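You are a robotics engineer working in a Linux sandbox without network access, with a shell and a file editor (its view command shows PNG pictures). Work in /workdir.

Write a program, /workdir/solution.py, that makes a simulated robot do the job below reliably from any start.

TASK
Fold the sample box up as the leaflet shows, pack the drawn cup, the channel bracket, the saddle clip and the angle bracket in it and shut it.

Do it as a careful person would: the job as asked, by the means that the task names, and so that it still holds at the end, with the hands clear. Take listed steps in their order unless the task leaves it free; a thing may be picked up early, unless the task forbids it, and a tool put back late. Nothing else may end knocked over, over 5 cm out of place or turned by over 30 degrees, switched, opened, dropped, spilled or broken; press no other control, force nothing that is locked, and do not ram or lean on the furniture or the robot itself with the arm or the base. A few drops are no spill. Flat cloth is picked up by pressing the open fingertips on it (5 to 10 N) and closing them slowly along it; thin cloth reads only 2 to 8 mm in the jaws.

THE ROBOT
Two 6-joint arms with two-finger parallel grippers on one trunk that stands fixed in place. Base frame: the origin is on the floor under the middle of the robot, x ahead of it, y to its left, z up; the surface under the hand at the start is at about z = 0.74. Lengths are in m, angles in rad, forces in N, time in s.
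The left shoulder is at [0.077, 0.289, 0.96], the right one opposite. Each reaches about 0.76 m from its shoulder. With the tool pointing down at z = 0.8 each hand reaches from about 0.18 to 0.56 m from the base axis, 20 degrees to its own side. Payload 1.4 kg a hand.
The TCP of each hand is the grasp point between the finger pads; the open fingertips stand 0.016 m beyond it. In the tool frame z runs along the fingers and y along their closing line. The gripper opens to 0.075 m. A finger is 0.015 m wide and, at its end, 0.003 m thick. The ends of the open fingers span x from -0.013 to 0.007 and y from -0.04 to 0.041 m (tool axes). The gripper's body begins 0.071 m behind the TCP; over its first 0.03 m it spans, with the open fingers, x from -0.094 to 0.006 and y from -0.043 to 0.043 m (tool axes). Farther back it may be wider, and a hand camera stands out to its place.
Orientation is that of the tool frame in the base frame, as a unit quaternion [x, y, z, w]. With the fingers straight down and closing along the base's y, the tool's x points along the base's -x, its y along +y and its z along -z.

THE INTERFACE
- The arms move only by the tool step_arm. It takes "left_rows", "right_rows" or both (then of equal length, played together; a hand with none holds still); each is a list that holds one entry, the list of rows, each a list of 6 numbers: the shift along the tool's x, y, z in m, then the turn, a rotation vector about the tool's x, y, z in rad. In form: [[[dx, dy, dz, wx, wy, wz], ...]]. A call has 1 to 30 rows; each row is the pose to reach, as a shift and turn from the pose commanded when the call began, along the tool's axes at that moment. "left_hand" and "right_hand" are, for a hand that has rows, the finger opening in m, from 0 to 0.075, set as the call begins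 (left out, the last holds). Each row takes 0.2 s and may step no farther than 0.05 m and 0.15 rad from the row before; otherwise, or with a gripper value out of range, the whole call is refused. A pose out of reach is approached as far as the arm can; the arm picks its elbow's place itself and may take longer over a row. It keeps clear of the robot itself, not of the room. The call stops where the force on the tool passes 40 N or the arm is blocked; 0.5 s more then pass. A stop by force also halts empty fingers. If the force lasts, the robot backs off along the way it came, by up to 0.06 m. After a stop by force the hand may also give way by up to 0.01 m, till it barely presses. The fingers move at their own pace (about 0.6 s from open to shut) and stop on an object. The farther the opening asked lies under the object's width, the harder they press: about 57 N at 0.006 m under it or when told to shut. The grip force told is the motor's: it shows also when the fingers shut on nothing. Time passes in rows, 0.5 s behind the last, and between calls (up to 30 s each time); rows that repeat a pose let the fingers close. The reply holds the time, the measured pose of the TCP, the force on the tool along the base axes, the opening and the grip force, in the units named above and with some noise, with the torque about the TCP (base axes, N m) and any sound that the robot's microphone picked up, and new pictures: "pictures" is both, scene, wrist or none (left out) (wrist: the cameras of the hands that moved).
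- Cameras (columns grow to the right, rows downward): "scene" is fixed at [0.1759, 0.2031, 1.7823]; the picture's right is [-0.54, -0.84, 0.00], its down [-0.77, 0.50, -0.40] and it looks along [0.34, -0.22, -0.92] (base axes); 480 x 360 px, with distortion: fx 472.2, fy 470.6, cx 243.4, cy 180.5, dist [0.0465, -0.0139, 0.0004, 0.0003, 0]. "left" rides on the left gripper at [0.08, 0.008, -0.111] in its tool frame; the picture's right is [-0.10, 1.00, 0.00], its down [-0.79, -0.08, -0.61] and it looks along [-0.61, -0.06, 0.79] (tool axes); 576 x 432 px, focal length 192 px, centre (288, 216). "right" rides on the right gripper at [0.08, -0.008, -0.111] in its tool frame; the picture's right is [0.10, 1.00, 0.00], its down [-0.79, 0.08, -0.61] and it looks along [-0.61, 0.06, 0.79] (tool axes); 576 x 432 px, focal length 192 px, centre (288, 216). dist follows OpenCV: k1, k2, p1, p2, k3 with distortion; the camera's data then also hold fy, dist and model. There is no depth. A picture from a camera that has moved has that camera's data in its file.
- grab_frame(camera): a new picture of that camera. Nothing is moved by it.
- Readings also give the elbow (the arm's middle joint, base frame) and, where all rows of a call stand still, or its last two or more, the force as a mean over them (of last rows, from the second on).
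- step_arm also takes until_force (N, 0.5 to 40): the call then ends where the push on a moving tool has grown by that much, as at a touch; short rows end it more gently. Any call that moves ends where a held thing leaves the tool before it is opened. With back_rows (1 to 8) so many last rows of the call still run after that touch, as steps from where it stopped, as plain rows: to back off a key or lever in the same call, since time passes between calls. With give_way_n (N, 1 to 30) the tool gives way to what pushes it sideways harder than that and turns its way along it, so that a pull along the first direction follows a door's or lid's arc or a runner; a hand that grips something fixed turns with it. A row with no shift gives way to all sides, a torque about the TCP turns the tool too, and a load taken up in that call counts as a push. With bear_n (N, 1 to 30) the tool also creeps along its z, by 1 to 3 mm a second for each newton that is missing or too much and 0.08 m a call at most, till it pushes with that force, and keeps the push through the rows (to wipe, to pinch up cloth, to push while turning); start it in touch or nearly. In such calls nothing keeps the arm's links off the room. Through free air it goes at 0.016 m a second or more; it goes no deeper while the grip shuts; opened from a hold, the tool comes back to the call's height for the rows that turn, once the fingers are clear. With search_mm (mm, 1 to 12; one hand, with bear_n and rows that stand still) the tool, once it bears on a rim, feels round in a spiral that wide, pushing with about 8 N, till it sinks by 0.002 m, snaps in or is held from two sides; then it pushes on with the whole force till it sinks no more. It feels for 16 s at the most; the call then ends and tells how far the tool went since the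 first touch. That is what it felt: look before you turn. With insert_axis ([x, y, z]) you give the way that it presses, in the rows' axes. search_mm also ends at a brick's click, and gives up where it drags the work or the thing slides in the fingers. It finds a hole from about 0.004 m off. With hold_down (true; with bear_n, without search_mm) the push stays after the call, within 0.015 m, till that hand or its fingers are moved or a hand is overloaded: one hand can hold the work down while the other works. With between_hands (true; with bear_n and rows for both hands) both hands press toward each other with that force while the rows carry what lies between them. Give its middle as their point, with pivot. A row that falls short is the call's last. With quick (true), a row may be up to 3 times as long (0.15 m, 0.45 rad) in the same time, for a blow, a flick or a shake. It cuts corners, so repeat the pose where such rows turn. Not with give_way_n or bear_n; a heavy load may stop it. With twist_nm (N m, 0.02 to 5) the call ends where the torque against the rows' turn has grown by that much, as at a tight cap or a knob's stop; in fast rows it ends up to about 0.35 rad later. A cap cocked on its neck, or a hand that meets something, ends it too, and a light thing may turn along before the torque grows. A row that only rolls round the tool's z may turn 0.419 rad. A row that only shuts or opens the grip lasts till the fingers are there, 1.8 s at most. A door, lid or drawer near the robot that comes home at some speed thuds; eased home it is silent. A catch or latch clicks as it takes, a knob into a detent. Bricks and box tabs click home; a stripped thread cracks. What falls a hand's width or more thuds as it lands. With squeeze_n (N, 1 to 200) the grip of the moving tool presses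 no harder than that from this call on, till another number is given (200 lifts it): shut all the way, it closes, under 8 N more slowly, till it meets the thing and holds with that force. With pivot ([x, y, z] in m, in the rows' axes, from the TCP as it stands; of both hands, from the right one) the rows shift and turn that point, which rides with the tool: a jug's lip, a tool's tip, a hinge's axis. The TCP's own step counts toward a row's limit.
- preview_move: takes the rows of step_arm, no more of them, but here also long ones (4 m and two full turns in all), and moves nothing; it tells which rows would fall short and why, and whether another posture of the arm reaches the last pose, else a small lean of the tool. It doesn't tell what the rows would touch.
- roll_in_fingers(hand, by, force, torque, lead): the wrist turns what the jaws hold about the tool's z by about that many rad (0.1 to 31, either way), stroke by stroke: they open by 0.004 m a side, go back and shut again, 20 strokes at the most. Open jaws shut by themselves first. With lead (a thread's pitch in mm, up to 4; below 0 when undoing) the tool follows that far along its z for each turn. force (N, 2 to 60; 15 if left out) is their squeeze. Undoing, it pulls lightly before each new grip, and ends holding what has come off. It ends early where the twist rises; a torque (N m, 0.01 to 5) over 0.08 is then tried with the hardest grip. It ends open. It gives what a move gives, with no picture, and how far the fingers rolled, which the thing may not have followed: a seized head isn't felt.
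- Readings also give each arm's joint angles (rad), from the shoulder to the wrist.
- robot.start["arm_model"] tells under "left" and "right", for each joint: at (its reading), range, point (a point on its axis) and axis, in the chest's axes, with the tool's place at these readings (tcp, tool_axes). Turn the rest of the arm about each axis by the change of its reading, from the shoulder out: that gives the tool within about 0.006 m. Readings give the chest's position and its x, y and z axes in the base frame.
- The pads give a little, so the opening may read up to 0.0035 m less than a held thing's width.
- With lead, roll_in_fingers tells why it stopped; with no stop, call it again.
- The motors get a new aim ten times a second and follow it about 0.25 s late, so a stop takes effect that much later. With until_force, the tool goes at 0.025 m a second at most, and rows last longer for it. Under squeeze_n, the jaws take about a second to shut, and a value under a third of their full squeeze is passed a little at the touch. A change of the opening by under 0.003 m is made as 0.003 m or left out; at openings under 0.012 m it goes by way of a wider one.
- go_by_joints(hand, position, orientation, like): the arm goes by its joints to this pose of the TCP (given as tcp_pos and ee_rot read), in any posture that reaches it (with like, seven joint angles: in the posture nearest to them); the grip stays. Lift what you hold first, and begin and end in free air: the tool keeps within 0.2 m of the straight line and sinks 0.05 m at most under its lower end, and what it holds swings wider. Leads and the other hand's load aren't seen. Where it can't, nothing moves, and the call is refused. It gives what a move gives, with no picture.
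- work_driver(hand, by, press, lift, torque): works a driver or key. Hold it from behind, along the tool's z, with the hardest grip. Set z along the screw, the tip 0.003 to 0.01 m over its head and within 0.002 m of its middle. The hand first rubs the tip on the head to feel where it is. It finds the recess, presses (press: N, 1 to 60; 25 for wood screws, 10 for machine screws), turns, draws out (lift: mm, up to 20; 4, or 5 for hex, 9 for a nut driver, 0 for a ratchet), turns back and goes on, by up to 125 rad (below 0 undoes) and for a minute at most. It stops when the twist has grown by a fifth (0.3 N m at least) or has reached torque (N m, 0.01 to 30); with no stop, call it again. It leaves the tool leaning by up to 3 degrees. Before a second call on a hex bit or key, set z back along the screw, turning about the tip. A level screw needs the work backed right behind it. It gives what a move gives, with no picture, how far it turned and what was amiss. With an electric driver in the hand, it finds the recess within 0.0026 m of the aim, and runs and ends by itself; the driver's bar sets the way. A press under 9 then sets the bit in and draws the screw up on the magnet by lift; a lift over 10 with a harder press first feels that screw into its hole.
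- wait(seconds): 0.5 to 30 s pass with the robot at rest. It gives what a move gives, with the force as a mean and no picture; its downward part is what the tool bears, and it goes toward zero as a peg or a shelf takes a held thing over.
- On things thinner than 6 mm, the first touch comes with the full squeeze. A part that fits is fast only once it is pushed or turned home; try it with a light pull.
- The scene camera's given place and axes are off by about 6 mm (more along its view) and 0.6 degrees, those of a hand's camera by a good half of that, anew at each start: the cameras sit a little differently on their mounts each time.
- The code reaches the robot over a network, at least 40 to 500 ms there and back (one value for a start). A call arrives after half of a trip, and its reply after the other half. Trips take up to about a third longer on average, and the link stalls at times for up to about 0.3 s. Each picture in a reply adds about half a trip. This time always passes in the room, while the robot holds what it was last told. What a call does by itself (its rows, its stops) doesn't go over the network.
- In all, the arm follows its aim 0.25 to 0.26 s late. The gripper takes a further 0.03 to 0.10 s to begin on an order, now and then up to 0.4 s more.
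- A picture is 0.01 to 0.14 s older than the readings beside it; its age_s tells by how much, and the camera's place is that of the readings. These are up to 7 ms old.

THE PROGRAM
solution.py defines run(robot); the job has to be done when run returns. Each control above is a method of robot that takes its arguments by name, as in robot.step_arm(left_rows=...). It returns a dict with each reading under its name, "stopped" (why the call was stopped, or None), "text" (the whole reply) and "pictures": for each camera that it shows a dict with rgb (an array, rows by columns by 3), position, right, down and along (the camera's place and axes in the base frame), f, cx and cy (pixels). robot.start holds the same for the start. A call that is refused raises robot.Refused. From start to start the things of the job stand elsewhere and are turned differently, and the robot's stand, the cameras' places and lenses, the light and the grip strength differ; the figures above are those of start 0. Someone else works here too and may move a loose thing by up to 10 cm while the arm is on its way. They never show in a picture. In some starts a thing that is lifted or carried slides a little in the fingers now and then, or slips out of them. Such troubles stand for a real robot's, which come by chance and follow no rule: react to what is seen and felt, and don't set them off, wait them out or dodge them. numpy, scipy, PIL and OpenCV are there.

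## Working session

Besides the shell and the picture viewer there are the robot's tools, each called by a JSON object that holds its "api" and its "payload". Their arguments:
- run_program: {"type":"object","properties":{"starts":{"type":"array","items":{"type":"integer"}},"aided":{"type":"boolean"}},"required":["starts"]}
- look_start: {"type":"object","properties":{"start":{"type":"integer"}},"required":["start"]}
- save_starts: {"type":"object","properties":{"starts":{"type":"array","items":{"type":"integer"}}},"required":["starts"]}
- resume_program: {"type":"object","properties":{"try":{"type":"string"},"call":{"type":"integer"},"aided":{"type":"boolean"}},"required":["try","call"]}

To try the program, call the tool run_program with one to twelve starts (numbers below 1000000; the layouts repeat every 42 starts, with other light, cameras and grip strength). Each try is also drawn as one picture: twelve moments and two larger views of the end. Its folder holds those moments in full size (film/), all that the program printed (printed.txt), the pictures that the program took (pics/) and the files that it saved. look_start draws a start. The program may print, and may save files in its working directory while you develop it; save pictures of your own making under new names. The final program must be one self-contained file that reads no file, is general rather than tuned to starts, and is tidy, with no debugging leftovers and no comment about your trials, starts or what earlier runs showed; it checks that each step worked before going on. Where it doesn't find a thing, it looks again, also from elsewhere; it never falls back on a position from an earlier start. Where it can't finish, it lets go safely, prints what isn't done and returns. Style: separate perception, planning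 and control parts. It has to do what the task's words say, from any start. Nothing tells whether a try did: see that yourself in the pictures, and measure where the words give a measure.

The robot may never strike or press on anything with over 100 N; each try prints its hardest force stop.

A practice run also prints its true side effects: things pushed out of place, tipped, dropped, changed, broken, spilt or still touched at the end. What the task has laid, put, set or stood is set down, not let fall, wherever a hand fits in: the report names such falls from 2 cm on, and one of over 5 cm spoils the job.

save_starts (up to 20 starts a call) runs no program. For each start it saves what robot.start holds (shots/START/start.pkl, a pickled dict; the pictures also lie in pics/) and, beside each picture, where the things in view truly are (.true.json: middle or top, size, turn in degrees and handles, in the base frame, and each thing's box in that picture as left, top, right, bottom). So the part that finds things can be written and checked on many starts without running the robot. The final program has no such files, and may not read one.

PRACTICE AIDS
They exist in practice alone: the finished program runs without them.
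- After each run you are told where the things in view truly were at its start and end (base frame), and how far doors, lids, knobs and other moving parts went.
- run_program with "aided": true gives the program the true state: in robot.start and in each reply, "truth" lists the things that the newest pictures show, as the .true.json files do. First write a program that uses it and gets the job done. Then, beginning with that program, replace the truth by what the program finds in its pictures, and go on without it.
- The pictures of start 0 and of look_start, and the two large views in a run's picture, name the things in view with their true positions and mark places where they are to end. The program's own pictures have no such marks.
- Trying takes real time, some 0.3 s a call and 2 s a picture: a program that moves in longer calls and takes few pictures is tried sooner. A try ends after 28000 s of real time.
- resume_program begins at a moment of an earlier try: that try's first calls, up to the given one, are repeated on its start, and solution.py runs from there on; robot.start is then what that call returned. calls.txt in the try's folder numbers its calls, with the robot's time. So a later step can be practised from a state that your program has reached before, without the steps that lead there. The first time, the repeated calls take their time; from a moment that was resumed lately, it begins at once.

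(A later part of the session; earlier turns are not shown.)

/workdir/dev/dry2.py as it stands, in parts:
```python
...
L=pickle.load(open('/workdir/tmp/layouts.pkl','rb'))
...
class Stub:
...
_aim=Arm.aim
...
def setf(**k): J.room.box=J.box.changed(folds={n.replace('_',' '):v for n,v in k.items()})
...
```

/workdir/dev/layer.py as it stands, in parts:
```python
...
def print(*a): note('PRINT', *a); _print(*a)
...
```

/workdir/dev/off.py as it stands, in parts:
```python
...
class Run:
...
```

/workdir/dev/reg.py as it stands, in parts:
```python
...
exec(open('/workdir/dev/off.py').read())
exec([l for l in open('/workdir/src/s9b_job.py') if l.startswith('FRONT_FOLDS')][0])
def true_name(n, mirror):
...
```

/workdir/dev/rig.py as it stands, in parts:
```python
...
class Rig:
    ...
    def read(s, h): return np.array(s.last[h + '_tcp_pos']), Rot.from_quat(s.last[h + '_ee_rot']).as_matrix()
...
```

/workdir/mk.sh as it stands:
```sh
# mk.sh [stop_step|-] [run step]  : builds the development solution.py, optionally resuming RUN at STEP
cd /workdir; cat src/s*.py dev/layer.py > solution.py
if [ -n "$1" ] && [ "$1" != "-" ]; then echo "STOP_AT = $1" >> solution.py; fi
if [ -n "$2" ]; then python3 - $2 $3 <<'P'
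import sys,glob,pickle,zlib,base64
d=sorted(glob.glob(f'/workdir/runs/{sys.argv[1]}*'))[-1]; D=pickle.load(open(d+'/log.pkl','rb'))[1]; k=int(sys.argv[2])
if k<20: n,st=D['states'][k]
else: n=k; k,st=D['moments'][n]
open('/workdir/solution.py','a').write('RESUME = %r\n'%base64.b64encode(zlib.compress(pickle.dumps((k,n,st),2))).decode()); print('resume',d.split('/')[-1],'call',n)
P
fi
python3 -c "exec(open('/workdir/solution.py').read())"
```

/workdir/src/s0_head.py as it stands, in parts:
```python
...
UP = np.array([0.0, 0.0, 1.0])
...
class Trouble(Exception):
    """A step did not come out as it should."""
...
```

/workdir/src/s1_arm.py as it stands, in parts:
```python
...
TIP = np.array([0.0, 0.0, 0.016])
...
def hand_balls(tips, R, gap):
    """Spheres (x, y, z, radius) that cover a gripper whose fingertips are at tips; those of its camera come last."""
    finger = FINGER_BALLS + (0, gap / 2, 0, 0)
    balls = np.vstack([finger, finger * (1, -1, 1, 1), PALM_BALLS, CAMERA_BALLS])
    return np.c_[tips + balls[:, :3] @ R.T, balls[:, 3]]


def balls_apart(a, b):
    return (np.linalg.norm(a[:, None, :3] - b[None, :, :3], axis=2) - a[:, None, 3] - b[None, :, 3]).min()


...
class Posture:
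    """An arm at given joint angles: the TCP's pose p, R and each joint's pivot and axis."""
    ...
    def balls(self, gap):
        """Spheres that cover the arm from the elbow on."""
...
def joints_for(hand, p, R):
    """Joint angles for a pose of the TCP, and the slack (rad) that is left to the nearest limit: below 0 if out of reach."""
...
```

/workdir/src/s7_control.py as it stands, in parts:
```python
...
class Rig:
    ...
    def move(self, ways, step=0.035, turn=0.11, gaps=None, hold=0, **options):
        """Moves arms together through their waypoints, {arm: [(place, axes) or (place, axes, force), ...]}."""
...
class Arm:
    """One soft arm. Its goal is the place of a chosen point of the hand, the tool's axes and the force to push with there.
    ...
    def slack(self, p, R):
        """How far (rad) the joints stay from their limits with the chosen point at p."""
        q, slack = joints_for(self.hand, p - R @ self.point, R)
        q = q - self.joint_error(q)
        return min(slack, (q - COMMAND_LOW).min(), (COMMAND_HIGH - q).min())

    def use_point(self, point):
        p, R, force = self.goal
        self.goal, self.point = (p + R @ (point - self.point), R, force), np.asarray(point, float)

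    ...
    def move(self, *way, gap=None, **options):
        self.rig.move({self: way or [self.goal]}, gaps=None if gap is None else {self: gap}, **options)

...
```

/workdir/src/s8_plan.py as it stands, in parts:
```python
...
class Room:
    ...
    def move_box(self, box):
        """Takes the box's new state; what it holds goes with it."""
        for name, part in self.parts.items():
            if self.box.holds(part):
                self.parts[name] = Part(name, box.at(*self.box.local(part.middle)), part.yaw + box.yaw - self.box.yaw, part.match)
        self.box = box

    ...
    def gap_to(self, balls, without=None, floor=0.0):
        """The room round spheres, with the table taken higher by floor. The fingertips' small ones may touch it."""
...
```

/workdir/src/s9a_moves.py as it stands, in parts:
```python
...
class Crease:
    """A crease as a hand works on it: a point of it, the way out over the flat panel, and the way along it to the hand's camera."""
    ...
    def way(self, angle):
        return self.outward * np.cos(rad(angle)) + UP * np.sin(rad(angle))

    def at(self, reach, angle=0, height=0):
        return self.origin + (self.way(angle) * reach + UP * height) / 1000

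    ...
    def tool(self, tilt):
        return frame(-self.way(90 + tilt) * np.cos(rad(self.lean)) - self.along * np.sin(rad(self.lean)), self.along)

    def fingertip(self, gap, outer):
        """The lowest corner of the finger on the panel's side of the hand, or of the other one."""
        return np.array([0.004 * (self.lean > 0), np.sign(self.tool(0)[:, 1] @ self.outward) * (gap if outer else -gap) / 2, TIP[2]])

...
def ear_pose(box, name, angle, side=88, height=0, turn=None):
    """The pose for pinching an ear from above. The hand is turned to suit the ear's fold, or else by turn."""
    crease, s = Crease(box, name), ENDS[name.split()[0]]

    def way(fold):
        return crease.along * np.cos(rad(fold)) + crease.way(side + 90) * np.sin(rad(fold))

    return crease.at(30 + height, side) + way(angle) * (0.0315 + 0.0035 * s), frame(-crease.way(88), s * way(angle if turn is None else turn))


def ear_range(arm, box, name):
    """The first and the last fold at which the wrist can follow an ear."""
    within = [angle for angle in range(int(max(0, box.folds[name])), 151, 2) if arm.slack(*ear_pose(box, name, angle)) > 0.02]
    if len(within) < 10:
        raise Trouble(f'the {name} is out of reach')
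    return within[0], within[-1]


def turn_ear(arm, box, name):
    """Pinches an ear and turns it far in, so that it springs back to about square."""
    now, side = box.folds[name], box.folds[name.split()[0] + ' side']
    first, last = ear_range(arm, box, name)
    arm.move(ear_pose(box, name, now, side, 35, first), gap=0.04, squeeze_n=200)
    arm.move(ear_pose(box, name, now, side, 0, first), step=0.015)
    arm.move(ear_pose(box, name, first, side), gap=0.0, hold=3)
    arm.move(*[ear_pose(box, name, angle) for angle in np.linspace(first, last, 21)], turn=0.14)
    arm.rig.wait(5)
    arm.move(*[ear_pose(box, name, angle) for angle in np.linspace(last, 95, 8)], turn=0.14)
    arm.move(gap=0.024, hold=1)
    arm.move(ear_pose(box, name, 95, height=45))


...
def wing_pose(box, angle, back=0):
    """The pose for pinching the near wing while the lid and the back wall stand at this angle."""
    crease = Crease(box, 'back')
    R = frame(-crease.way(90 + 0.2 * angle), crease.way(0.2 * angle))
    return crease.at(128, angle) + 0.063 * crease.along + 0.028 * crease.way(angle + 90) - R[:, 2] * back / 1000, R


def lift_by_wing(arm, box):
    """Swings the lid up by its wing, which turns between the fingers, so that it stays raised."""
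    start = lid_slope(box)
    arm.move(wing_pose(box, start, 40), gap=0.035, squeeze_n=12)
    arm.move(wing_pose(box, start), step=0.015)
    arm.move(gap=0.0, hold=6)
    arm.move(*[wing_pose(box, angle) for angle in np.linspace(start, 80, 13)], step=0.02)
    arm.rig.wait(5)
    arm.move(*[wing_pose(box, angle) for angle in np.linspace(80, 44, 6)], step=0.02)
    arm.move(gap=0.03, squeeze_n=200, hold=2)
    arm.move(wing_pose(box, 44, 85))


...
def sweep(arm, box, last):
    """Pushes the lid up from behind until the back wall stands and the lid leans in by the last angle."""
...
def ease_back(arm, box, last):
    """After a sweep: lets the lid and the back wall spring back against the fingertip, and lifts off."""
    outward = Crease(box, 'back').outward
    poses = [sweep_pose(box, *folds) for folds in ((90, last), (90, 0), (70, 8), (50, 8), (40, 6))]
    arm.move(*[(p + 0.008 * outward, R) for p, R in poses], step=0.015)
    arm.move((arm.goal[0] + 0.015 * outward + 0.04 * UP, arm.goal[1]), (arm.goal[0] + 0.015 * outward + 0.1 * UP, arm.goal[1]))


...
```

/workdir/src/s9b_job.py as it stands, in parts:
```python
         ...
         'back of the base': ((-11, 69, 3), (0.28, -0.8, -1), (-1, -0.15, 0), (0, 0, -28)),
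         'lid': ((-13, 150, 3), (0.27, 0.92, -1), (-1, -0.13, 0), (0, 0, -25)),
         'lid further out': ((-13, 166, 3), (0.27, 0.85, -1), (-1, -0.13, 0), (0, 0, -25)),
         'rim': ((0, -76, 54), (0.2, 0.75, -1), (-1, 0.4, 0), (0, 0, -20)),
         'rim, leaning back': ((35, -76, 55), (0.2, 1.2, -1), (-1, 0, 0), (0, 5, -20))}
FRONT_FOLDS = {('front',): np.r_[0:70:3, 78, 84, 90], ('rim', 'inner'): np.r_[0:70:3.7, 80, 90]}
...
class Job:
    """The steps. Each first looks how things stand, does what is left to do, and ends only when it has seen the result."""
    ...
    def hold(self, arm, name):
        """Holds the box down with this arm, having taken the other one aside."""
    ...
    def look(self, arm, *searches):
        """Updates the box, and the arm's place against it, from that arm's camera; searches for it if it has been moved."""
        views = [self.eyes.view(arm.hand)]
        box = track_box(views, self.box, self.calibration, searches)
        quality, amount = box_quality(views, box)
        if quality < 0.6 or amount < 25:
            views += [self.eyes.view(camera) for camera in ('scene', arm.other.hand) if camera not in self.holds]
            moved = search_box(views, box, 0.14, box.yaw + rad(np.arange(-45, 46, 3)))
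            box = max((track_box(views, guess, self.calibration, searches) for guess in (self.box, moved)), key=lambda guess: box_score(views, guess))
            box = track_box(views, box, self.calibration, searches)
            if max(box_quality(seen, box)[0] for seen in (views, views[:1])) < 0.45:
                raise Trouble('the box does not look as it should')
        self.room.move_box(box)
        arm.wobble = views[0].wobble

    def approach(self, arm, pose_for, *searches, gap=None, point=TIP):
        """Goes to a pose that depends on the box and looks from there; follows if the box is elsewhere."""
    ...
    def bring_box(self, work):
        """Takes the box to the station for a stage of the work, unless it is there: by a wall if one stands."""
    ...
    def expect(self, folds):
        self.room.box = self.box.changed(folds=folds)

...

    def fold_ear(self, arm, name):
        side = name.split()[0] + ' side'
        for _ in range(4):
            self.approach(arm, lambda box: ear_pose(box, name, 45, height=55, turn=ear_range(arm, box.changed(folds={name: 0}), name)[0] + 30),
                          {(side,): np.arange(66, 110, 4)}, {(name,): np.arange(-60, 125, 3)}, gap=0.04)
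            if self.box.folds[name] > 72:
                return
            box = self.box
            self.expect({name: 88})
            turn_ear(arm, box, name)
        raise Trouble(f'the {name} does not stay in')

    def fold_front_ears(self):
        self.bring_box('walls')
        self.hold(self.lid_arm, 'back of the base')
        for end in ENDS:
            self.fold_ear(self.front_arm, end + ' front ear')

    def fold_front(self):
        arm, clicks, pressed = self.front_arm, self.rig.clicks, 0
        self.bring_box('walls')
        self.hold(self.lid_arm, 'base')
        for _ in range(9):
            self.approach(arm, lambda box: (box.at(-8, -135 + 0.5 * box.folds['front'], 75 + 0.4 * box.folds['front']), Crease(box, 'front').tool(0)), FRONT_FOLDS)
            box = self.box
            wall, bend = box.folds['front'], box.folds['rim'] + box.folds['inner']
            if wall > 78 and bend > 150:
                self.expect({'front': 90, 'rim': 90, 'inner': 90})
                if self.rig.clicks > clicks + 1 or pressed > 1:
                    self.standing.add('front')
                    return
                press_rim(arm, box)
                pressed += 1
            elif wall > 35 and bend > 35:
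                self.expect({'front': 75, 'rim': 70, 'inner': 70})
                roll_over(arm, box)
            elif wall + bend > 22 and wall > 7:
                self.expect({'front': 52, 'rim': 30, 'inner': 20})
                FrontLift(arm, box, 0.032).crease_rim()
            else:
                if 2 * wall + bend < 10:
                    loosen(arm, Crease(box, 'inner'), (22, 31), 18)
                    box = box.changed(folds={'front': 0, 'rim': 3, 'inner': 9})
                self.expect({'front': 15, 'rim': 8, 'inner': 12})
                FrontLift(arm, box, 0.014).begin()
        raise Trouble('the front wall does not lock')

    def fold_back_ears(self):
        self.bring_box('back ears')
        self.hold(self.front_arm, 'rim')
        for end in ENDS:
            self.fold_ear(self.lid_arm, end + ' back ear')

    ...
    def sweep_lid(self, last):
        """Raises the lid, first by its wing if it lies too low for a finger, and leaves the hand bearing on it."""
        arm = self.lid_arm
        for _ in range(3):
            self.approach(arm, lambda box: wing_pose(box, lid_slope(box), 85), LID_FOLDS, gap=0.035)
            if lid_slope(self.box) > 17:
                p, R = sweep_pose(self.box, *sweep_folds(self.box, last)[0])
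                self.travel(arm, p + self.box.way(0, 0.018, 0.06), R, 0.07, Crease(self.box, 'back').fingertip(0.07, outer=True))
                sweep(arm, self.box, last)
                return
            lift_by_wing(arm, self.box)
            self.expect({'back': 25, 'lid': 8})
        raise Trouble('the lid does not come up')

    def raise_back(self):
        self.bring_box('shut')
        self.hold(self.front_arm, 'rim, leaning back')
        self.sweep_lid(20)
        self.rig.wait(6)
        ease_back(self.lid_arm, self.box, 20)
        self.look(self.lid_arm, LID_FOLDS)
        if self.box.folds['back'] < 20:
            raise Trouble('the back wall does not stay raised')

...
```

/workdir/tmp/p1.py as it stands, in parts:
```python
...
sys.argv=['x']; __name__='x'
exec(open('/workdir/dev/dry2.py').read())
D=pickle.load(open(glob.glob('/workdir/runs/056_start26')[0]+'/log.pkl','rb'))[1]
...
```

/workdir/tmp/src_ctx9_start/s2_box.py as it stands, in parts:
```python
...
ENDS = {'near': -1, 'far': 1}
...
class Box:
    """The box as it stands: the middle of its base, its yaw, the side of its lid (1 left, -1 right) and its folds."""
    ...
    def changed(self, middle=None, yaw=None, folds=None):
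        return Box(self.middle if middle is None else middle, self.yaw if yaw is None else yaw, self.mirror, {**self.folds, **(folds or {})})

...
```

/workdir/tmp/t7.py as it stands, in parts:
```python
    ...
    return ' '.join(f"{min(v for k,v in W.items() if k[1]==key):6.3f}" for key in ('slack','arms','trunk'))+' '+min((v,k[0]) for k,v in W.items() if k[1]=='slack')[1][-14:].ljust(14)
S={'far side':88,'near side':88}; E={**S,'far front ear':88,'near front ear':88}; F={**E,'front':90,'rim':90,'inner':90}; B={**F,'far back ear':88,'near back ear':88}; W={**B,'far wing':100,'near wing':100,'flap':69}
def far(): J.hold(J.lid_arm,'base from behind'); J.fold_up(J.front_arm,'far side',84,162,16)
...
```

```bash
cd /workdir; cat dev/dry2.py; cat src/s4_boxfit.py
```

```text
"""dry run of the job with perfect kinematics and scripted card"""
import glob,pickle,sys,time,traceback
for f in sorted(glob.glob('/workdir/src/s*.py')): exec(open(f).read())
np.set_printoptions(precision=2,suppress=True,linewidth=190)
L=pickle.load(open('/workdir/tmp/layouts.pkl','rb'))
Calibration.FLEX*=0; Calibration.PLAY*=0; JOINT_LAG*=0; JOINT_STIFFNESS*=1e4
class Stub:
    class Refused(Exception): pass
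    def __init__(s,st): s.start=dict(st,pictures={}); s.r=dict(s.start,stopped=None,text=""); s.t=0; s.calls=0; s.looks=0; s.width=0
    def step_arm(s,**k):
        s.calls+=1
        for h in SIDE:
            if h+'_rows' in k:
                d=np.array(k[h+'_rows'][0][-1]); p=np.array(s.r[h+'_tcp_pos']); R=Rotation.from_quat(s.r[h+'_ee_rot']).as_matrix(); p,R=p+R@d[:3],R@rotation(d[3:]); n=len(k[h+'_rows'][0])
                s.r[h+'_tcp_pos'],s.r[h+'_ee_rot'],s.r[h+'_joint angles']=p,Rotation.from_matrix(R).as_quat(),np.insert(joints_for(h,p,R)[0],2,0)
            if h+'_hand' in k: s.r[h+'_finger_gap']=max(k[h+'_hand'],s.width) if k[h+'_hand']!=0.02 or k.get('squeeze_n')!=12 else s.r[h+'_finger_gap']-0.007
        s.t+=0.2*n+0.7; return dict(s.r)
    def wait(s,seconds): s.t+=seconds; return dict(s.r)
    def go_by_joints(s,**k): return dict(s.r)
LABEL=['']; WORST={}
def worst(key,v):
    k=(LABEL[0],key); WORST[k]=min(WORST.get(k,9),v)
_aim=Arm.aim
def aim(s,p,R,F):
    worst('slack',s.slack(p,R)); out=_aim(s,p,R,F); b=Posture(s.hand,s.q_goal).balls(s.opening)
    worst('arms',balls_apart(b,Posture(s.other.hand,s.other.q_goal).balls(s.other.opening))); worst('trunk',trunk_gap(b))
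    if J.room.table is not None:
        worst('tall',balls_apart(b,J.room.table.tall))
        if LABEL[0].endswith('travel'): worst('room',J.room.gap_to(b))
    return out
Arm.aim=aim
def setf(**k): J.room.box=J.box.changed(folds={n.replace('_',' '):v for n,v in k.items()})
CUR=['']
def script(name,after=None,obj=None):
    f=getattr(obj,name) if obj else globals()[name]
    def g(*a,**k):
        old=LABEL[0]; LABEL[0]=STEP[0]+':'+CUR[0]+':'+name; r=f(*a,**k); LABEL[0]=old
        if after: after(*a)
        return r
    setattr(obj,name,g) if obj else globals().__setitem__(name,g)
STEP=['']
_fu=Job.fold_up
def fu(s,arm,name,*a): CUR[0]=name; _fu(s,arm,name,*a); CUR[0]=''
Job.fold_up=fu
script('stroke')
script('push_over',lambda *a:setf(**{CUR[0]:{'flap':69}.get(CUR[0],100 if 'wing' in CUR[0] else 88)}))
script('turn_ear',lambda a,b,n:setf(**{n:88}))
script('begin',lambda *a:setf(front=15,rim=8,inner=8),FrontLift); script('crease_rim',lambda *a:setf(front=52,rim=40,inner=8),FrontLift)
script('roll_over',lambda *a:setf(front=89,rim=76,inner=103)); script('press_rim',lambda *a:setattr(J.rig,'clicks',9))
script('ease_back',lambda *a:setf(back=45,lid=10))
for n in ('drag','slide','lift_by_wing','sweep','straddle','tuck_in','set_down'): script(n)
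script('travel',None,Job); script('hold',None,Job)
_take=take
def take(g): J.rig.robot.width=g.width; CARR.append(f"{g.part.name[:3]}{g.arm.hand[0]}{np.degrees(np.arccos(-g.axes[2,2])):.0f}/{np.degrees(wrap(g.part.yaw-J.room.parts[g.part.name].yaw)):.0f}"); r=_take(g); J.rig.robot.width=0; return r
script('take')
def look(s,arm,*a): s.rig.robot.looks+=1
Job.look=look; Eyes.view=lambda s,c:setattr(s.rig.robot,'looks',s.rig.robot.looks+1); Job.note_parts=lambda s,v,near=None:set(s.room.parts)
def dry(s,only=None,verbose=False):
    global J,CARR
    l=L[s]; WORST.clear(); CARR=[]; J=Job(Stub(l['start'])); t0=time.time()
    def survey():
        J.rest(*sorted(J.arms,key=lambda arm:-SIDE[arm.hand]*arm.goal[0][1])); J.room.box=Box(*l['box']); t=Table.__new__(Table); t.__dict__=l['table']; J.room.table=t
        J.room.parts={n:Part(n,[*c[:2],TABLE],rad(y)) for n,(c,y) in l['parts'].items()}
    J.survey=survey
    for title,step in J.steps()[:only]:
        STEP[0]=title.split()[-1]
        try: step()
        except Trouble as e: print('  TROUBLE',title,e); break
    r=J.rig.robot; print(s,f"edge {J.room.table.limits[0]:.2f} t{r.t:.0f} calls {r.calls} looks {r.looks} cpu {time.time()-t0:.0f}",*CARR)
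    lim=dict(slack=0.0,arms=0.04,trunk=0.01,tall=0.01,room=0.0)
    bad=[f"{k[0]} {k[1]} {v:.3f}" for k,v in WORST.items() if v<lim[k[1]]]
    if bad: print('    ','; '.join(bad))
if __name__=='__main__':
    only=int(sys.argv[1])
    for s in (map(int,sys.argv[2:]) if sys.argv[2:] else range(42)): dry(s,only)
# ======================================================================================== perception: box

class BoxEdges:
    """The box's outline as a view should show it, each point with the best edge that the picture has within reach (pixels)."""

    def __init__(self, view, box, reach, panels=None):
        turns, shifts = box.frames
        keep = np.arange(len(EDGE_PANEL)) if panels is None else np.flatnonzero(panels[EDGE_PANEL])
        turn = turns[EDGE_PANEL[keep]]
        middle = np.einsum('nij,nj->ni', turn, EDGE_PLACE[keep]) + shifts[EDGE_PANEL[keep]]
        shown = pick(view.free, view.project(middle)) > 0.99
        keep, turn, middle = keep[shown], turn[shown], middle[shown]
        outward, sight = np.einsum('nij,nj->ni', turn, EDGE_OUTWARD[keep]), view.eye - middle
        distance = np.linalg.norm(sight, axis=1)
        rim_shown = (sight * outward).sum(1) > 0
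        lift = turn[:, :, 2] * (np.sign((sight * turn[:, :, 2]).sum(1)) * np.where(rim_shown, -CARD, CARD) / 2)[:, None]
        place, along = middle + lift, np.cross(turn[:, :, 2], outward)
        across = np.cross(along, sight)
        across *= (np.sign((across * (lift + 0.01 * outward)).sum(1)) / np.linalg.norm(across, axis=1))[:, None]
        probes = np.vstack([place + offset * across for offset in (-0.0006, 0.0015, 0.005)])
        depth, which = (a.reshape(3, -1) for a in box.first_hit(view.eye, probes - view.eye))
        on_table = (which[1:] < 0).all(0)
        seen = (which[0] == EDGE_PANEL[keep]) & ((depth[1] - 1) * distance > 0.008) & (on_table | (which[1:] >= 0).all(0))
        dark_rim = EDGE_CUT[keep] & ((sight * outward).sum(1) > 0.3 * distance)

        self.place, self.panel, self.on_table = place[seen], EDGE_PANEL[keep][seen], on_table[seen]
        self.pixel = view.project(self.place)
        tangent = view.project(self.place + 0.001 * along[seen]) - self.pixel
        length = np.linalg.norm(tangent, axis=1) + 1e-9
        tangent /= length[:, None]
        self.normal = tangent[:, ::-1] * (1, -1)
        self.normal *= np.sign(((view.project(self.place + 0.001 * across[seen]) - self.pixel) * self.normal).sum(1))[:, None]
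        self.offset, self.strength, known = self.search(view, tangent, dark_rim[seen], int(reach))
        self.weight = np.minimum(length, 1) * known * np.where(self.on_table, 1, 0.6)

    def search(self, view, tangent, dark_rim, reach):
        steps = np.arange(-reach - 6, reach + 7)
        line = self.pixel[:, None] + self.normal[:, None] * steps[:, None]
        card, table, not_card, light = np.moveaxis(sum(pick(view.layers, line + k * tangent[:, None]) for k in (-2, 0, 2)) / 3, -1, 0)
        free = pick(view.free, line)

        def at(values, shift):
            return values[:, 6 + shift:values.shape[1] - 6 + shift]

        card_within = np.maximum(at(card, -2), at(card, -5)) * (1 - at(table, -3))
        silhouette = (at(not_card, 1) - at(not_card, -1)) / (0.5 * np.maximum(at(not_card, 3), 0) + 12) * card_within * (1 - at(card, 3))
        step = at(light, 1) - at(light, -1)
        shading = np.where(dark_rim[:, None], step / 0.3, abs(step) / 0.15) * at(card, 3) * (1 - at(table, -2))
        strength = np.maximum(np.where(self.on_table[:, None], silhouette, shading), 0) * at(free, 3) * at(free, -3)
        best = (strength * np.exp(-0.5 * (steps[6:-6] / reach) ** 2))[:, 1:-1].argmax(1) + 1
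        before, peak, after = (strength[np.arange(len(best)), best + k] for k in (-1, 0, 1))
        offset = best - reach + np.clip(0.5 * (before - after) / np.minimum(before - 2 * peak + after, -1e-6), -1, 1)
        lit = (light[:, reach + 9:reach + 12].max(1) > np.log(36)) | ~self.on_table
        return offset, np.minimum(peak, 1), (free[:, reach + 3:reach + 10].min(1) > 0.99) & lit

    def agreement(self, blur):
        return ramp(self.strength, 0.15, 0.6) * np.exp(-0.5 * (self.offset / blur) ** 2)


def box_score(views, box, blur=2.0):
    """Grows with each outline point that the pictures bear out, to within blur (pixels), and falls with each that they do not."""
    edges = [BoxEdges(view, box, 2.4 * blur) for view in views]
    return sum(e.weight @ (e.agreement(blur) - 0.4) for e in edges)


def box_quality(views, box, panels=None):
    """The share of the outline in sight that the pictures bear out, and how much of it is in sight."""
    edges = [BoxEdges(view, box, 4, panels) for view in views]
    amount = sum(e.weight.sum() for e in edges)
    return sum(e.weight @ e.agreement(1.8) for e in edges) / (amount + 1), amount


def search_box(views, box, radius, yaws):
    """The place within radius, and the yaw, at which most of the box's card falls on card in the pictures."""
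    cell = 0.004
    faces = (box.faces() - box.middle) @ rz(box.yaw)
    levels = np.round(faces[:, 2] / 0.02).astype(int)
    span, reach = int(np.hypot(*faces[:, :2].T).max() / cell) + 2, int(radius / cell)
    offsets = np.arange(-span - reach, span + reach + 1) * cell
    grid = box.middle + np.stack([*np.meshgrid(offsets, offsets, indexing='ij'), np.zeros((len(offsets),) * 2)], -1)
    maps = {level: sum(pick((2 * view.card - 1) * view.free * ramp(view.bright + 40 * view.card, 30, 50), view.project(grid + 0.02 * level * UP))
                       for view in views).astype(np.float32) for level in np.unique(levels)}
    best = (-np.inf, box)
    for yaw in yaws:
        cells = np.round((faces @ rz(yaw).T)[:, :2] / cell).astype(int) + span
        score = 0
        for level, evidence in maps.items():
            stamp = np.zeros((2 * span + 1,) * 2, np.float32)
            np.add.at(stamp, tuple(cells[levels == level].T), 1)
            score = score + cv2.matchTemplate(evidence, cv2.blur(stamp, (3, 3)), cv2.TM_CCORR)
        if score.max() > best[0]:
            shift = (np.array(np.unravel_index(score.argmax(), score.shape)) - reach) * cell
            best = (score.max(), box.changed(box.middle[:2] + shift, yaw))
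    return best[1]


def fit_box(views, box, calibration, reaches, shift=0.005, folds=None, wobble=0.004, panels=None, calibrate=False):
    """Least squares on the outline for the box's pose and folds, each view's wobble and, if asked, the calibration.

    shift (m), folds ({panel: degrees}) and wobble (rad; None leaves it as it is) tell how far each is expected to be off.
    """
    names = [panel.name for panel in PANELS]
    spread = np.r_[shift, shift, shift / 0.15, [rad((folds or {}).get(name, 1.0 if box.folds[name] else 0.3)) for name in names],
                   Calibration.SPREAD * (1 if calibrate else 1e-4), np.full(6 * len(views), wobble or 1e-6)]
    first = 3 + len(names)
    change = np.r_[np.zeros(first), calibration.values * calibrate, np.concatenate([view.wobble * bool(wobble) for view in views])]
    for reach in reaches:
        turns, shifts = box.frames
        axes = np.array([turn @ panel.axis for panel, turn in zip(PANELS, turns)]) * box.mirror
        pivots = np.array([turn @ panel.pivot for panel, turn in zip(PANELS, turns)]) + shifts
        blocks = []
        for i, view in enumerate(views):
            by_calibration, by_wobble = calibration.place(view)
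            edges = BoxEdges(view, box, reach, panels)
            good = (edges.strength > 0.25) & (edges.weight > 0)
            place = edges.place[good]
            slope = view.pixel_slope(place, edges.normal[good])
            by_camera = -np.c_[slope, np.cross(place - view.eye, slope)]
            by_folds = (np.cross(axes, place[:, None] - pivots) * slope[:, None]).sum(2) * CARRIED.T[edges.panel[good]]
            rows = np.c_[slope[:, :2], np.cross(place - box.middle, slope)[:, 2], by_folds, by_camera @ by_calibration, by_camera @ by_wobble]
            columns = np.r_[:first + 36, first + 36 + 6 * i + np.arange(6)]
            blocks.append((rows, columns, edges.offset[good], (edges.weight * edges.strength)[good]))
        step = np.zeros(len(spread))
        for scale in np.array([0.6, 0.4, 0.25, 0.2]) * reach:
            normal, right = np.diag(spread ** -2), -change / spread ** 2
            for rows, columns, offset, weight in blocks:
                weighted = rows.T * (weight / (1 + ((offset - rows @ step[columns]) / scale) ** 2) / max(1.0, scale) ** 2)
                normal[np.ix_(columns, columns)] += weighted @ rows
                right[columns] += weighted @ offset
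            step = np.linalg.solve(normal, right)
        change += step
        box = box.changed(box.middle[:2] + step[:2], box.yaw + step[2],
                          {name: box.folds[name] + np.degrees(turn) for name, turn in zip(names, step[3:first]) if box.folds[name] or name in (folds or {})})
        calibration.values += step[first:first + 36] * calibrate
        for view, wobbled in zip(views, step[first + 36:].reshape(-1, 6)):
            view.wobble = view.wobble + wobbled
            calibration.place(view)
    return box


def search_folds(views, box, calibration, ranges):
    """Tries all combinations of the given folds, refines the best few and keeps the one that fits best, in doubt the expected one.

    ranges: {panels that fold alike: angles}.
    """
    loose = {name: 6.0 for names in ranges for name in names}

    def unlike(one, other):
        return sum(abs(one.folds[name] - other.folds[name]) for name in loose)

    def merit(guess, blur):
        return box_score(views, guess, blur) - min(unlike(guess, box) / 30, 1.5)

    guesses = [box.changed(folds={name: angle for names, angle in zip(ranges, angles) for name in names}) for angles in itertools.product(*ranges.values())]
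    best = []
    for guess in sorted(guesses, key=lambda guess: -merit(guess, 4.0)):
        if len(best) < 4 * len(ranges) and all(unlike(guess, other) > 6 * len(loose) for other in best):
            best.append(guess)
    fits = [fit_box(views, guess, calibration, (8, 5, 3), shift=0.002, folds=loose, wobble=None) for guess in [*best, box]]
    return max(fits, key=lambda fit: merit(fit, 2.0))


def track_box(views, box, calibration, searches):
    """Follows the box from where it was last seen: its pose by the panels that stayed, then the folds that are searched for, then all."""
    loose = {name: 6.0 for ranges in searches for names in ranges for name in names}
    folds = {name: 3.0 for name in NUMBER if box.folds[name]}
    for view in views:
        view.wobble = np.zeros(6)
    box = fit_box(views, box, calibration, (10, 6, 4), folds=folds, wobble=0.002, panels=~CARRIED[[NUMBER[name] for name in loose]].any(0))
    for ranges in searches:
        box = search_folds(views, box, calibration, ranges)
    return fit_box(views, box, calibration, (5, 4, 3, 3), shift=0.003, folds={**folds, **loose}, wobble=0.003)
```

```bash
cd /workdir; cat dev/off.py; cat > tmp/q1.py <<'E'
exec(open('/workdir/dev/off.py').read())
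r=Run('055'); notes=open(r.dir+'/notes.txt').read().split('\n'); c0=int(notes[0][1:].split()[0])
for i,(n,kw,rep) in enumerate(r.log):
    if i+c0+1 in (399,400,412,413,414,415):
        goal,point,err=rep['arms']['left']; q=np.delete(rep['left_joint angles'],2)
        qg=joints_for('left',goal[0]-goal[1]@point,goal[1])[0]
        print(i+c0+1,(q+err-qg).round(3),q.round(2),rep['left_torque'],rep['left_ft_force']); 
        if i+c0+1==413: print(rep['text'][:900])
E
python3 tmp/q1.py
```

```text
import glob,pickle,time,os,sys
for f in sorted(glob.glob('/workdir/src/s[0-8]*.py')): exec(open(f).read())
np.set_printoptions(precision=2,suppress=True,linewidth=190)
class Run:
    def __init__(s,name):
        s.dir=sorted(glob.glob(f'/workdir/runs/{name}*'))[-1]; s.log,s.dump=pickle.load(open(s.dir+'/log.pkl','rb'))
        s.files={c:sorted(glob.glob(f'{s.dir}/pics/*_{c}.png'),key=lambda f:int(os.path.basename(f).split('_')[0])) for c in ('scene','left','right')}
        s.first={c:len(f)-sum(k[0]==c for k in s.dump.get('views',{})) for c,f in s.files.items()}
    def truth(s,n=None):
        T={}
        for _,_,r in s.log[:n]:
            for t in r.get('truth') or []: T[t['name']]=t
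        return T
    def view(s,cam,i,cal=None):
        n,q,tint,balls,*dr=s.dump['views'][cam,i]; shot=dict(s.log[n-1][2]['pictures'][cam]); shot['rgb']=cv2.imread(s.files[cam][i-1+s.first[cam]])[...,::-1].copy()
        v=View(cam,shot,tint,q,dr[0] if dr else np.zeros(6)); v.index=i; v.n=n
        if cal: cal.place(v)
        v.mask(np.vstack([b[:-6 if h==cam else None] for h,b in balls.items()])); return v
def mkbox(d): return Box(d['middle'],d['yaw'],d['mirror'],d['folds'])
def mkcal(d): c=Calibration(); c.values=d['values'].copy(); return c
def tile(ims,n,path='/workdir/tmp/a.png'):
    h=max(i.shape[0] for i in ims);w=max(i.shape[1] for i in ims)
    W=np.zeros((h*((len(ims)+n-1)//n),w*n,3),np.uint8)
    for k,i in enumerate(ims): W[h*(k//n):h*(k//n)+i.shape[0],w*(k%n):w*(k%n)+i.shape[1]]=i
    cv2.imwrite(path,W[...,::-1])
def overlay(v,box,sc=1.5):
    im=cv2.resize(v.rgb,None,fx=sc,fy=sc,interpolation=cv2.INTER_CUBIC); im=(im*(0.6+0.4*cv2.resize(v.free,im.shape[1::-1]))[...,None]).astype('uint8'); e=BoxEdges(v,box,4)
    for (x,y),a,w in zip((e.pixel+.5)*sc,e.agreement(1.8),e.weight):
        if w>0: cv2.circle(im,(int(x),int(y)),1,(0,255,0) if a>0.5 else (255,0,0),-1)
    return im
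399 [ 0.    0.01 -0.01 -0.01 -0.02  0.02] [ 0.9   0.81  1.48  0.85  1.57 -0.16] [-0.09, -0.05, 0.13] [2.2, -4.2, 0.4]
400 [ 0.    0.01 -0.   -0.01 -0.02  0.01] [ 0.9   0.81  1.48  0.85  1.57 -0.16] [0.0, 0.04, 0.1] [2.4, -3.7, -0.1]
412 [ 0.01  0.01  0.   -0.01  0.01 -0.24] [0.56 1.09 0.96 1.14 1.55 1.38] [-0.13, -0.9, -0.84] [1.6, -1.1, -0.1]
413 [ 0.01  0.    0.01  0.01  0.02 -0.14] [0.57 1.08 0.97 1.16 1.56 1.48] [-0.18, -1.23, -1.07] [0.5, -1.8, 0.2]
clock: 695.0
left_tcp_pos: [0.4364, 0.0021, 0.786]
left_ee_rot: [-0.436, 0.899, 0.024, -0.023]
left_ft_force: [0.5, -1.8, 0.2]
left_torque: [-0.18, -1.23, -1.07]
left_finger_gap: 0.0029
left_grasp_force: 57.8
left_joint angles: [0.572, 1.079, 0.0, 0.972, 1.155, 1.557, 1.477]
left_elbow: [0.2719, 0.1629, 1.085]
right_tcp_pos: [0.3856, -0.1443, 0.8081]
right_ee_rot: [0.195, 0.92, 0.339, 0.001]
right_ft_force: [-0.9, -2.5, 21.8]
right_torque: [0.13, -0.2, 0.04]
right_finger_gap: 0.0
right_grasp_force: 42.2
right_joint angles: [0.105, 0.539, 0.0, 2.093, 0.258, 0.92, 0.609]
right_elbow: [0.2151, -0.2841, 1.187]
left joints allow a turn about the tool's z of: [0.873, -0.349]
chest position: [-0.0005, -0.0001, 0.9598]
chest axes: [[1.0, 0.0, 0.0005], [0.0, 1.0, -0.0001], [-0.0005, 0.0001, 1.0]]
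414 [ 0.01 -0.    0.01  0.01  0.03 -0.12] [0.57 1.08 0.97 1.16 1.56 1.5 ] [-0.19, -1.31, -0.9] [-0.7, 0.3, 0.2]
415 [0.01 0.   0.01 0.   0.02 0.  ] [0.58 1.12 0.88 1.19 1.56 0.66] [0.04, -0.45, 0.03] [-1.0, 0.5, -0.7]
```

```bash
cd /workdir; cp -r src tmp/src_ctx10_start; python3 - <<'E'
import re
def sub(f,a,b):
    s=open(f).read(); assert s.count(a)==1,(f,a,s.count(a)); open(f,'w').write(s.replace(a,b))
M='src/s9a_moves.py'; J='src/s9b_job.py'
sub(M,"crease.at(30 + height, side) + way(angle) * (0.0315 + 0.0035 * s)","crease.at(34 + height, side) + way(angle) * (0.038 + 0.006 * s)")
sub(M,'''def ear_range(arm, box, name):
    """The first and the last fold at which the wrist can follow an ear."""
    within = [angle for angle in range(int(max(0, box.folds[name])), 151, 2) if''','''def ear_range(arm, box, name, top):
    """The first and the last fold up to top at which the wrist can follow an ear."""
    within = [angle for angle in np.arange(top, max(0, box.folds[name]) - 2, -2)[::-1] if''')
sub(M,"def turn_ear(arm, box, name):","def turn_ear(arm, box, name, top):")
sub(M,"first, last = ear_range(arm, box, name)","first, last = ear_range(arm, box, name, top)")
sub(J,'''        side = name.split()[0] + ' side'
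        for _ in range(4):
            self.approach(arm, lambda box: ear_pose(box, name, 45, height=55, turn=ear_range(arm, box.changed(folds={name: 0}), name)[0] + 30),
                          {(side,): np.arange(66, 110, 4)}, {(name,): np.arange(-60, 125, 3)}, gap=0.04)
            if self.box.folds[name] > 72:
                return
            box = self.box
            self.expect({name: 88})
            turn_ear(arm, box, name)
''','''        """Turns an ear in until it stays square: one that sticks out would jam the wall that comes up behind it."""
        side, top = name.split()[0] + ' side', 154
        for turns in range(4):
            self.approach(arm, lambda box: ear_pose(box, name, 45, height=51, turn=ear_range(arm, box.changed(folds={name: 0}), name, top)[0] + 30),
                          {(side,): np.arange(66, 110, 4)}, {(name,): np.arange(-60, 125, 3)}, gap=0.04)
            box = self.box
            if box.folds[name] >= 86 - 2 * max(turns - 1, 0):
                return
            top = min(top + (box.folds[name] > 70) * (90 - box.folds[name]), 164)
            self.expect({name: 88})
            turn_ear(arm, box, name, top)
''')
sub(J,"""         'lid': ((-13, 150""","""         'front of the base': ((10, -22, 3), (0.2, 0.6, -1), (-1, 0, 0), (0, 0, -22)),
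         'lid': ((-13, 150""")
sub(J,"""((35, -76, 55), (0.2, 1.2, -1), (-1, 0, 0), (0, 5, -20))""","""((35, -76, 55), (0.2, 1.5, -1), (-1, 0, 0), (0, 4, -18))""")
sub(J,'''        self.bring_box('shut')
        self.hold(self.front_arm, 'rim, leaning back')
        self.sweep_lid(20)
''','''        if min(self.box.folds[end + ' back ear'] for end in ENDS) < 82:
            self.fold_back_ears()
        self.bring_box('shut')
        self.hold(self.front_arm, 'front of the base')
        self.sweep_lid(20)
''')
sub(J,'''        self.room.move_box(box)
        arm.wobble = views[0].wobble
''','''        sought = {name: box.folds[name] for ranges in searches for names in ranges for name in names}
        self.room.move_box(self.box.changed(box.middle, box.yaw, sought))
        arm.wobble = views[0].wobble
''')
sub(J,'''                self.expect({'front': 90, 'rim': 90, 'inner': 90})
''','''                self.expect({name: 90 for name in ('front', 'rim', 'inner', 'near side', 'far side', 'near front ear', 'far front ear')})
''')
sub(J,'''        raise Trouble('the lid does not come up')''','''        self.expect({end + ' back ear': 80 for end in ENDS})
        raise Trouble('the lid does not come up')''')
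sub('dev/dry2.py',"lambda a,b,n:setf(**{n:88})","lambda a,b,n,t:setf(**{n:88})")
E
time python3 dev/dry2.py 8 0 8 13 21 26 40
```

```text
0 edge 0.25 t860 calls 425 looks 50 cpu 20 char0/0 sadl0/0 angl45/0
     ears::turn_ear arms 0.038; wall::travel room -0.003; flap::travel room -0.003; wall::lift_by_wing arms 0.002; wall::sweep arms 0.029; wall::ease_back arms 0.037
8 edge 0.24 t909 calls 450 looks 56 cpu 25 angl0/0 sadl0/0 drar0/0 char40/0
     ears::turn_ear arms 0.038; wall::travel room -0.003; flap::travel room -0.003; wall::lift_by_wing arms 0.002; wall::sweep arms 0.029; wall::ease_back arms 0.037
13 edge 0.28 t868 calls 429 looks 51 cpu 21 sadl0/0 drar0/0 char24/0
     ears::turn_ear arms 0.038; wall::travel room -0.003; flap::travel room -0.003; wall::lift_by_wing arms 0.002; wall::sweep arms 0.029; wall::ease_back arms 0.037
21 edge 0.15 t850 calls 416 looks 49 cpu 19 char0/0 drar0/0
     ears::turn_ear arms 0.038; wall::travel room -0.003; flap::travel room -0.003; flap::stroke tall 0.007; wall::lift_by_wing arms 0.002; wall::sweep arms 0.030; wall::ease_back arms 0.038
26 edge 0.33 t888 calls 440 looks 53 cpu 23 angl0/0 char12/0 sadl45/0 drar49/0
     ears::turn_ear arms 0.038; wall::travel room -0.003; flap::travel room -0.003; wall::lift_by_wing arms 0.002; wall::sweep arms 0.029; wall::ease_back arms 0.037
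40 edge 0.23 t843 calls 416 looks 49 cpu 20 char0/0 drar0/0
     ears::turn_ear arms 0.038; wall::travel room -0.003; flap::travel room -0.003; wall::lift_by_wing arms 0.002; wall::sweep arms 0.029; wall::ease_back arms 0.037
real	2m7.375s
user	2m7.295s
sys	0m0.198s
```

```bash
cd /workdir; cat > tmp/h2.py <<'E'
import sys
which=sys.argv[1]; sys.argv=['x']; __name__='x'
exec(open('/workdir/dev/dry2.py').read())
UPF={n:90 for n in ('front','rim','inner','near side','far side','near front ear','far front ear')}
def record(x0,y0,folds,hand,fn):
    global J
    J=Job(Stub(L[0]['start'])); J.room.box=Box((x0,y0),0,1).changed(folds=folds); arm=J.rig.arms[hand]; out=[]
    old=Arm.aim
    def aim(s,p,R,F):
        r=_aim(s,p,R,F); out.append(Posture(s.hand,s.q_goal).balls(s.opening)); return r
    fn(arm,J.box,lambda:setattr(Arm,'aim',aim)); Arm.aim=old
    return J.box,arm.other,out[::2]
def back(arm,box,go):
    arm.move(wing_pose(box,0,85)); go(); lift_by_wing(arm,box); b=box.changed(folds={'back':25,'lid':0})
    arm.use_point(Crease(b,'back').fingertip(0.07,outer=True)); arm.move(gap=0.07); sweep(arm,b,20); ease_back(arm,b,20)
def ears(names):
  def f(arm,box,go):
    for n in names:
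        Arm.aim=_aim; arm.move(ear_pose(box,n,45,height=51)); go(); turn_ear(arm,box,n,160)
  return f
if which=='back':
    sets=[record(x,-0.02,{**UPF,'near back ear':90,'far back ear':90},'left',back) for x in (0.35,0.385,0.42)]
    C=itertools.product((0,25,50),(-35,-25,-12),(3,),(0,0.2,0.4),(0.6,0.8,1.0),(-0.4,0,0.4,0.8))
elif which=='bears':
    sets=[record(x,y,UPF,'left',ears(['near back ear','far back ear'])) for x,y in ((0.355,-0.05),(0.385,-0.05),(0.41,0.0))]
    C=itertools.product((-20,0,20),(-76,),(54,),(0,0.2),(0.75,0.9,1.1),(0,0.4,0.8))
else:
    sets=[record(x,y,{'near side':88,'far side':88},'right',ears(['near front ear','far front ear'])) for x,y in ((0.355,-0.05),(0.385,-0.05),(0.41,-0.08))]
    C=[(-11,69,3,0.28,-0.8,-0.15)]+list(itertools.product((-11,),(69,),(3,),(0.28,),(-0.9,-1.0),(-0.15,-0.4)))
def merit(x,y,z,lx,ly,t):
    g=a=s=9
    for box,arm,out in sets:
        p,R=box.at(x,y,z),box.tool((lx,ly,-1),(-1,t,0)); s=min(s,arm.slack(p,R),arm.slack(p+0.04*UP,R))
        if s<0.03: return None
        b=Posture(arm.hand,joints_for(arm.hand,p-R@TIP,R)[0]).balls(0)
        a=min(a,min(balls_apart(b,o) for o in out))
    if z<10: g=box.gap_to(hand_balls(p,R,0))
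    return min(g*1000,99),a*1000,s
res=[]
for c in C:
    m=merit(*c)
    if m: res.append((min(m[0]*3,m[1]-25,m[2]*200),c,np.round(m,2)))
for r in sorted(res,key=lambda r:-r[0])[:12]: print(r)
E
for w in back bears fears; do echo $w; python3 tmp/h2.py $w; done
```

```text
back
(np.float64(-18.44762206645215), (50, -12, 3, 0, 0.6, -0.4), array([-5.1 ,  6.55,  0.6 ]))
(np.float64(-20.8043839782111), (50, -12, 3, 0.2, 0.6, 0), array([-6.93,  4.89,  1.05]))
(np.float64(-20.96746987954173), (25, -12, 3, 0, 0.6, 0), array([-6.99,  6.45,  0.86]))
(np.float64(-26.063028598302694), (25, -12, 3, 0.2, 0.6, 0), array([-6.93, -1.06,  1.  ]))
(np.float64(-26.361145976198607), (50, -25, 3, 0.2, 0.6, -0.4), array([-8.79,  5.  ,  1.06]))
(np.float64(-27.359203842282355), (50, -12, 3, 0.4, 0.6, 0), array([-9.12, -1.11,  0.93]))
(np.float64(-27.499459042861677), (0, -35, 3, 0, 1.0, 0), array([-9.17, 44.69,  0.78]))
(np.float64(-27.635881301971047), (0, -12, 3, 0, 0.8, 0), array([-9.21, 13.01,  0.9 ]))
(np.float64(-27.79912073593163), (0, -25, 3, 0, 0.6, -0.4), array([-9.27, -1.84,  0.97]))
(np.float64(-27.79912073593163), (25, -25, 3, 0, 0.6, -0.4), array([-9.27,  6.39,  0.88]))
(np.float64(-27.79912073593163), (50, -25, 3, 0, 0.6, -0.4), array([-9.27, 15.92,  0.64]))
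(np.float64(-27.95153854483794), (0, -12, 3, 0, 0.6, 0), array([-6.99, -2.95,  0.99]))
bears
(np.float64(36.88843926095443), (-20, -76, 54, 0.2, 1.1, 0.8), array([99.  , 61.89,  0.68]))
(np.float64(33.1265312845796), (-20, -76, 54, 0.2, 1.1, 0.4), array([99.  , 58.13,  0.69]))
(np.float64(32.50754437064331), (-20, -76, 54, 0, 1.1, 0.8), array([99.  , 57.51,  0.7 ]))
(np.float64(29.80774479710803), (-20, -76, 54, 0.2, 0.9, 0.8), array([99.  , 54.81,  0.67]))
(np.float64(29.63635839749748), (0, -76, 54, 0.2, 1.1, 0.8), array([99.  , 54.64,  0.72]))
(np.float64(27.615055872612345), (-20, -76, 54, 0, 1.1, 0.4), array([99.  , 52.62,  0.7 ]))
(np.float64(27.04757081657514), (0, -76, 54, 0.2, 1.1, 0.4), array([99.  , 52.05,  0.72]))
(np.float64(25.605537466036793), (-20, -76, 54, 0.2, 0.9, 0.4), array([99.  , 50.61,  0.68]))
(np.float64(25.125879420954846), (0, -76, 54, 0, 1.1, 0.8), array([99.  , 50.13,  0.7 ]))
(np.float64(24.54297905919381), (-20, -76, 54, 0, 0.9, 0.8), array([99.  , 49.54,  0.8 ]))
(np.float64(23.615964738322447), (20, -76, 54, 0.2, 1.1, 0.8), array([99.  , 48.62,  0.72]))
(np.float64(23.15680960890697), (0, -76, 54, 0, 1.1, 0.4), array([99.  , 48.16,  0.7 ]))
fears
(np.float64(11.356212085451581), (-11, 69, 3, 0.28, -0.8, -0.15), array([ 3.79, 50.66,  0.76]))
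(np.float64(9.436024338099077), (-11, 69, 3, 0.28, -0.9, -0.15), array([ 3.15, 56.1 ,  0.75]))
(np.float64(7.700760783455133), (-11, 69, 3, 0.28, -1.0, -0.15), array([ 2.57, 61.04,  0.73]))
(np.float64(6.297950196496082), (-11, 69, 3, 0.28, -0.9, -0.4), array([ 2.1 , 58.5 ,  0.73]))
(np.float64(4.6577554416997975), (-11, 69, 3, 0.28, -1.0, -0.4), array([ 1.55, 64.57,  0.72]))
```

```bash
cd /workdir; python3 - <<'E'
s=open('tmp/h2.py').read()
s=s.replace("C=itertools.product((0,25,50),(-35,-25,-12),(3,),(0,0.2,0.4),(0.6,0.8,1.0),(-0.4,0,0.4,0.8))","C=list(itertools.product((0,25,50,62),(-78.2,),(36,),(-0.4,-0.2,0,0.2,0.5),(0,),(0,)))+[(35,-76,55,0.2,1.5,0),(0,-76,55,0.2,1.5,0)]")
open('tmp/h2.py','w').write(s)
E
python3 tmp/h2.py back; sed -i 's/np.linspace(start, 80, 13)/np.linspace(start, 70, 12)/; s/np.linspace(80, 44, 6)/np.linspace(70, 40, 6)/; s/wing_pose(box, 44, 85)/wing_pose(box, 40, 85)/' src/s9a_moves.py; python3 tmp/h2.py back
```

```text
(np.float64(77.6310504064025), (35, -76, 55, 0.2, 1.5, 0), array([ 99.  , 102.63,   0.58]))
(np.float64(68.99817126354995), (0, -76, 55, 0.2, 1.5, 0), array([99.  , 94.  ,  0.59]))
(np.float64(-18.747297217503156), (62, -78.2, 36, 0, 0, 0), array([99.  ,  6.25,  0.16]))
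(np.float64(-26.56317870306715), (50, -78.2, 36, 0, 0, 0), array([99.  , -1.56,  0.26]))
(np.float64(-34.977277316443654), (0, -78.2, 36, -0.2, 0, 0), array([99.  , -9.98,  0.16]))
(np.float64(-36.333586413130405), (62, -78.2, 36, 0.2, 0, 0), array([ 99.  , -11.33,   0.6 ]))
(np.float64(-36.35722297040756), (50, -78.2, 36, 0.2, 0, 0), array([ 99.  , -11.36,   0.65]))
(np.float64(-40.768292779077655), (25, -78.2, 36, 0, 0, 0), array([ 99.  , -15.77,   0.4 ]))
(np.float64(-41.6534900033604), (0, -78.2, 36, 0, 0, 0), array([ 99.  , -16.65,   0.48]))
(np.float64(-46.44153309878086), (25, -78.2, 36, 0.2, 0, 0), array([ 99.  , -21.44,   0.72]))
(np.float64(-66.46906185067124), (0, -78.2, 36, 0.2, 0, 0), array([ 99.  , -41.47,   0.77]))
(np.float64(-67.84359395688168), (62, -78.2, 36, 0.5, 0, 0), array([ 99.  , -42.84,   1.04]))
(np.float64(79.01370975080313), (35, -76, 55, 0.2, 1.5, 0), array([ 99.  , 104.01,   0.58]))
(np.float64(71.55855037339023), (0, -76, 55, 0.2, 1.5, 0), array([99.  , 96.56,  0.59]))
(np.float64(-17.117624517266606), (62, -78.2, 36, 0, 0, 0), array([99.  ,  7.88,  0.16]))
(np.float64(-26.563178703067155), (50, -78.2, 36, 0, 0, 0), array([99.  , -1.56,  0.26]))
(np.float64(-34.738636232055654), (50, -78.2, 36, 0.2, 0, 0), array([99.  , -9.74,  0.65]))
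(np.float64(-34.97727731644366), (0, -78.2, 36, -0.2, 0, 0), array([99.  , -9.98,  0.16]))
(np.float64(-36.33358641313039), (62, -78.2, 36, 0.2, 0, 0), array([ 99.  , -11.33,   0.6 ]))
(np.float64(-40.76829277907757), (25, -78.2, 36, 0, 0, 0), array([ 99.  , -15.77,   0.4 ]))
(np.float64(-40.79913504205222), (0, -78.2, 36, 0, 0, 0), array([ 99.  , -15.8 ,   0.48]))
(np.float64(-46.173984408745724), (25, -78.2, 36, 0.2, 0, 0), array([ 99.  , -21.17,   0.72]))
(np.float64(-46.22165483914276), (62, -78.2, 36, 0.5, 0, 0), array([ 99.  , -21.22,   1.04]))
(np.float64(-50.517012758299174), (50, -78.2, 36, 0.5, 0, 0), array([ 99.  , -25.52,   0.99]))
```

```bash
cd /workdir; sed -i 's/np.linspace(start, 70, 12)/np.linspace(start, 80, 13)/; s/np.linspace(70, 40, 6)/np.linspace(80, 44, 6)/; s/wing_pose(box, 40, 85)/wing_pose(box, 44, 85)/' src/s9a_moves.py; python3 - <<'E'
def sub(f,a,b):
    s=open(f).read(); assert s.count(a)==1,(f,a,s.count(a)); open(f,'w').write(s.replace(a,b))
M='src/s9a_moves.py'; J='src/s9b_job.py'
sub(J,"""         'front of the base': ((10, -22, 3), (0.2, 0.6, -1), (-1, 0, 0), (0, 0, -22)),\n""","")
sub(J,"'front of the base')","'rim, leaning back')")
sub(J,"'rim': ((0, -76, 54), (0.2, 0.75, -1), (-1, 0.4, 0), (0, 0, -20))","'rim': ((-20, -76, 54), (0.2, 1.0, -1), (-1, 0.6, 0), (0, 0, -20))")
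sub(J,"def fold_ear(self, arm, name):","def fold_ear(self, arm, name, enough, top):")
sub(J,"side, top = name.split()[0] + ' side', 154","side = name.split()[0] + ' side'")
sub(J,">= 86 - 2 * max(turns - 1, 0)",">= enough - 2 * max(turns - 1, 0)")
sub(J,"* (90 - box.folds[name]), 164)","* (3 + enough - box.folds[name]), 166)")
sub(J,"self.expect({name: 88})\n            turn_ear","self.expect({name: enough + 3})\n            turn_ear")
sub(J,"end + ' front ear')","end + ' front ear', 84, 152)")
sub(J,"self.fold_ear(self.lid_arm, end + ' back ear')","self.fold_ear(self.lid_arm, end + ' back ear', 88, 160)")
E
sh mk.sh - 055 7
```

```text
resume 055_start40 call 606
```

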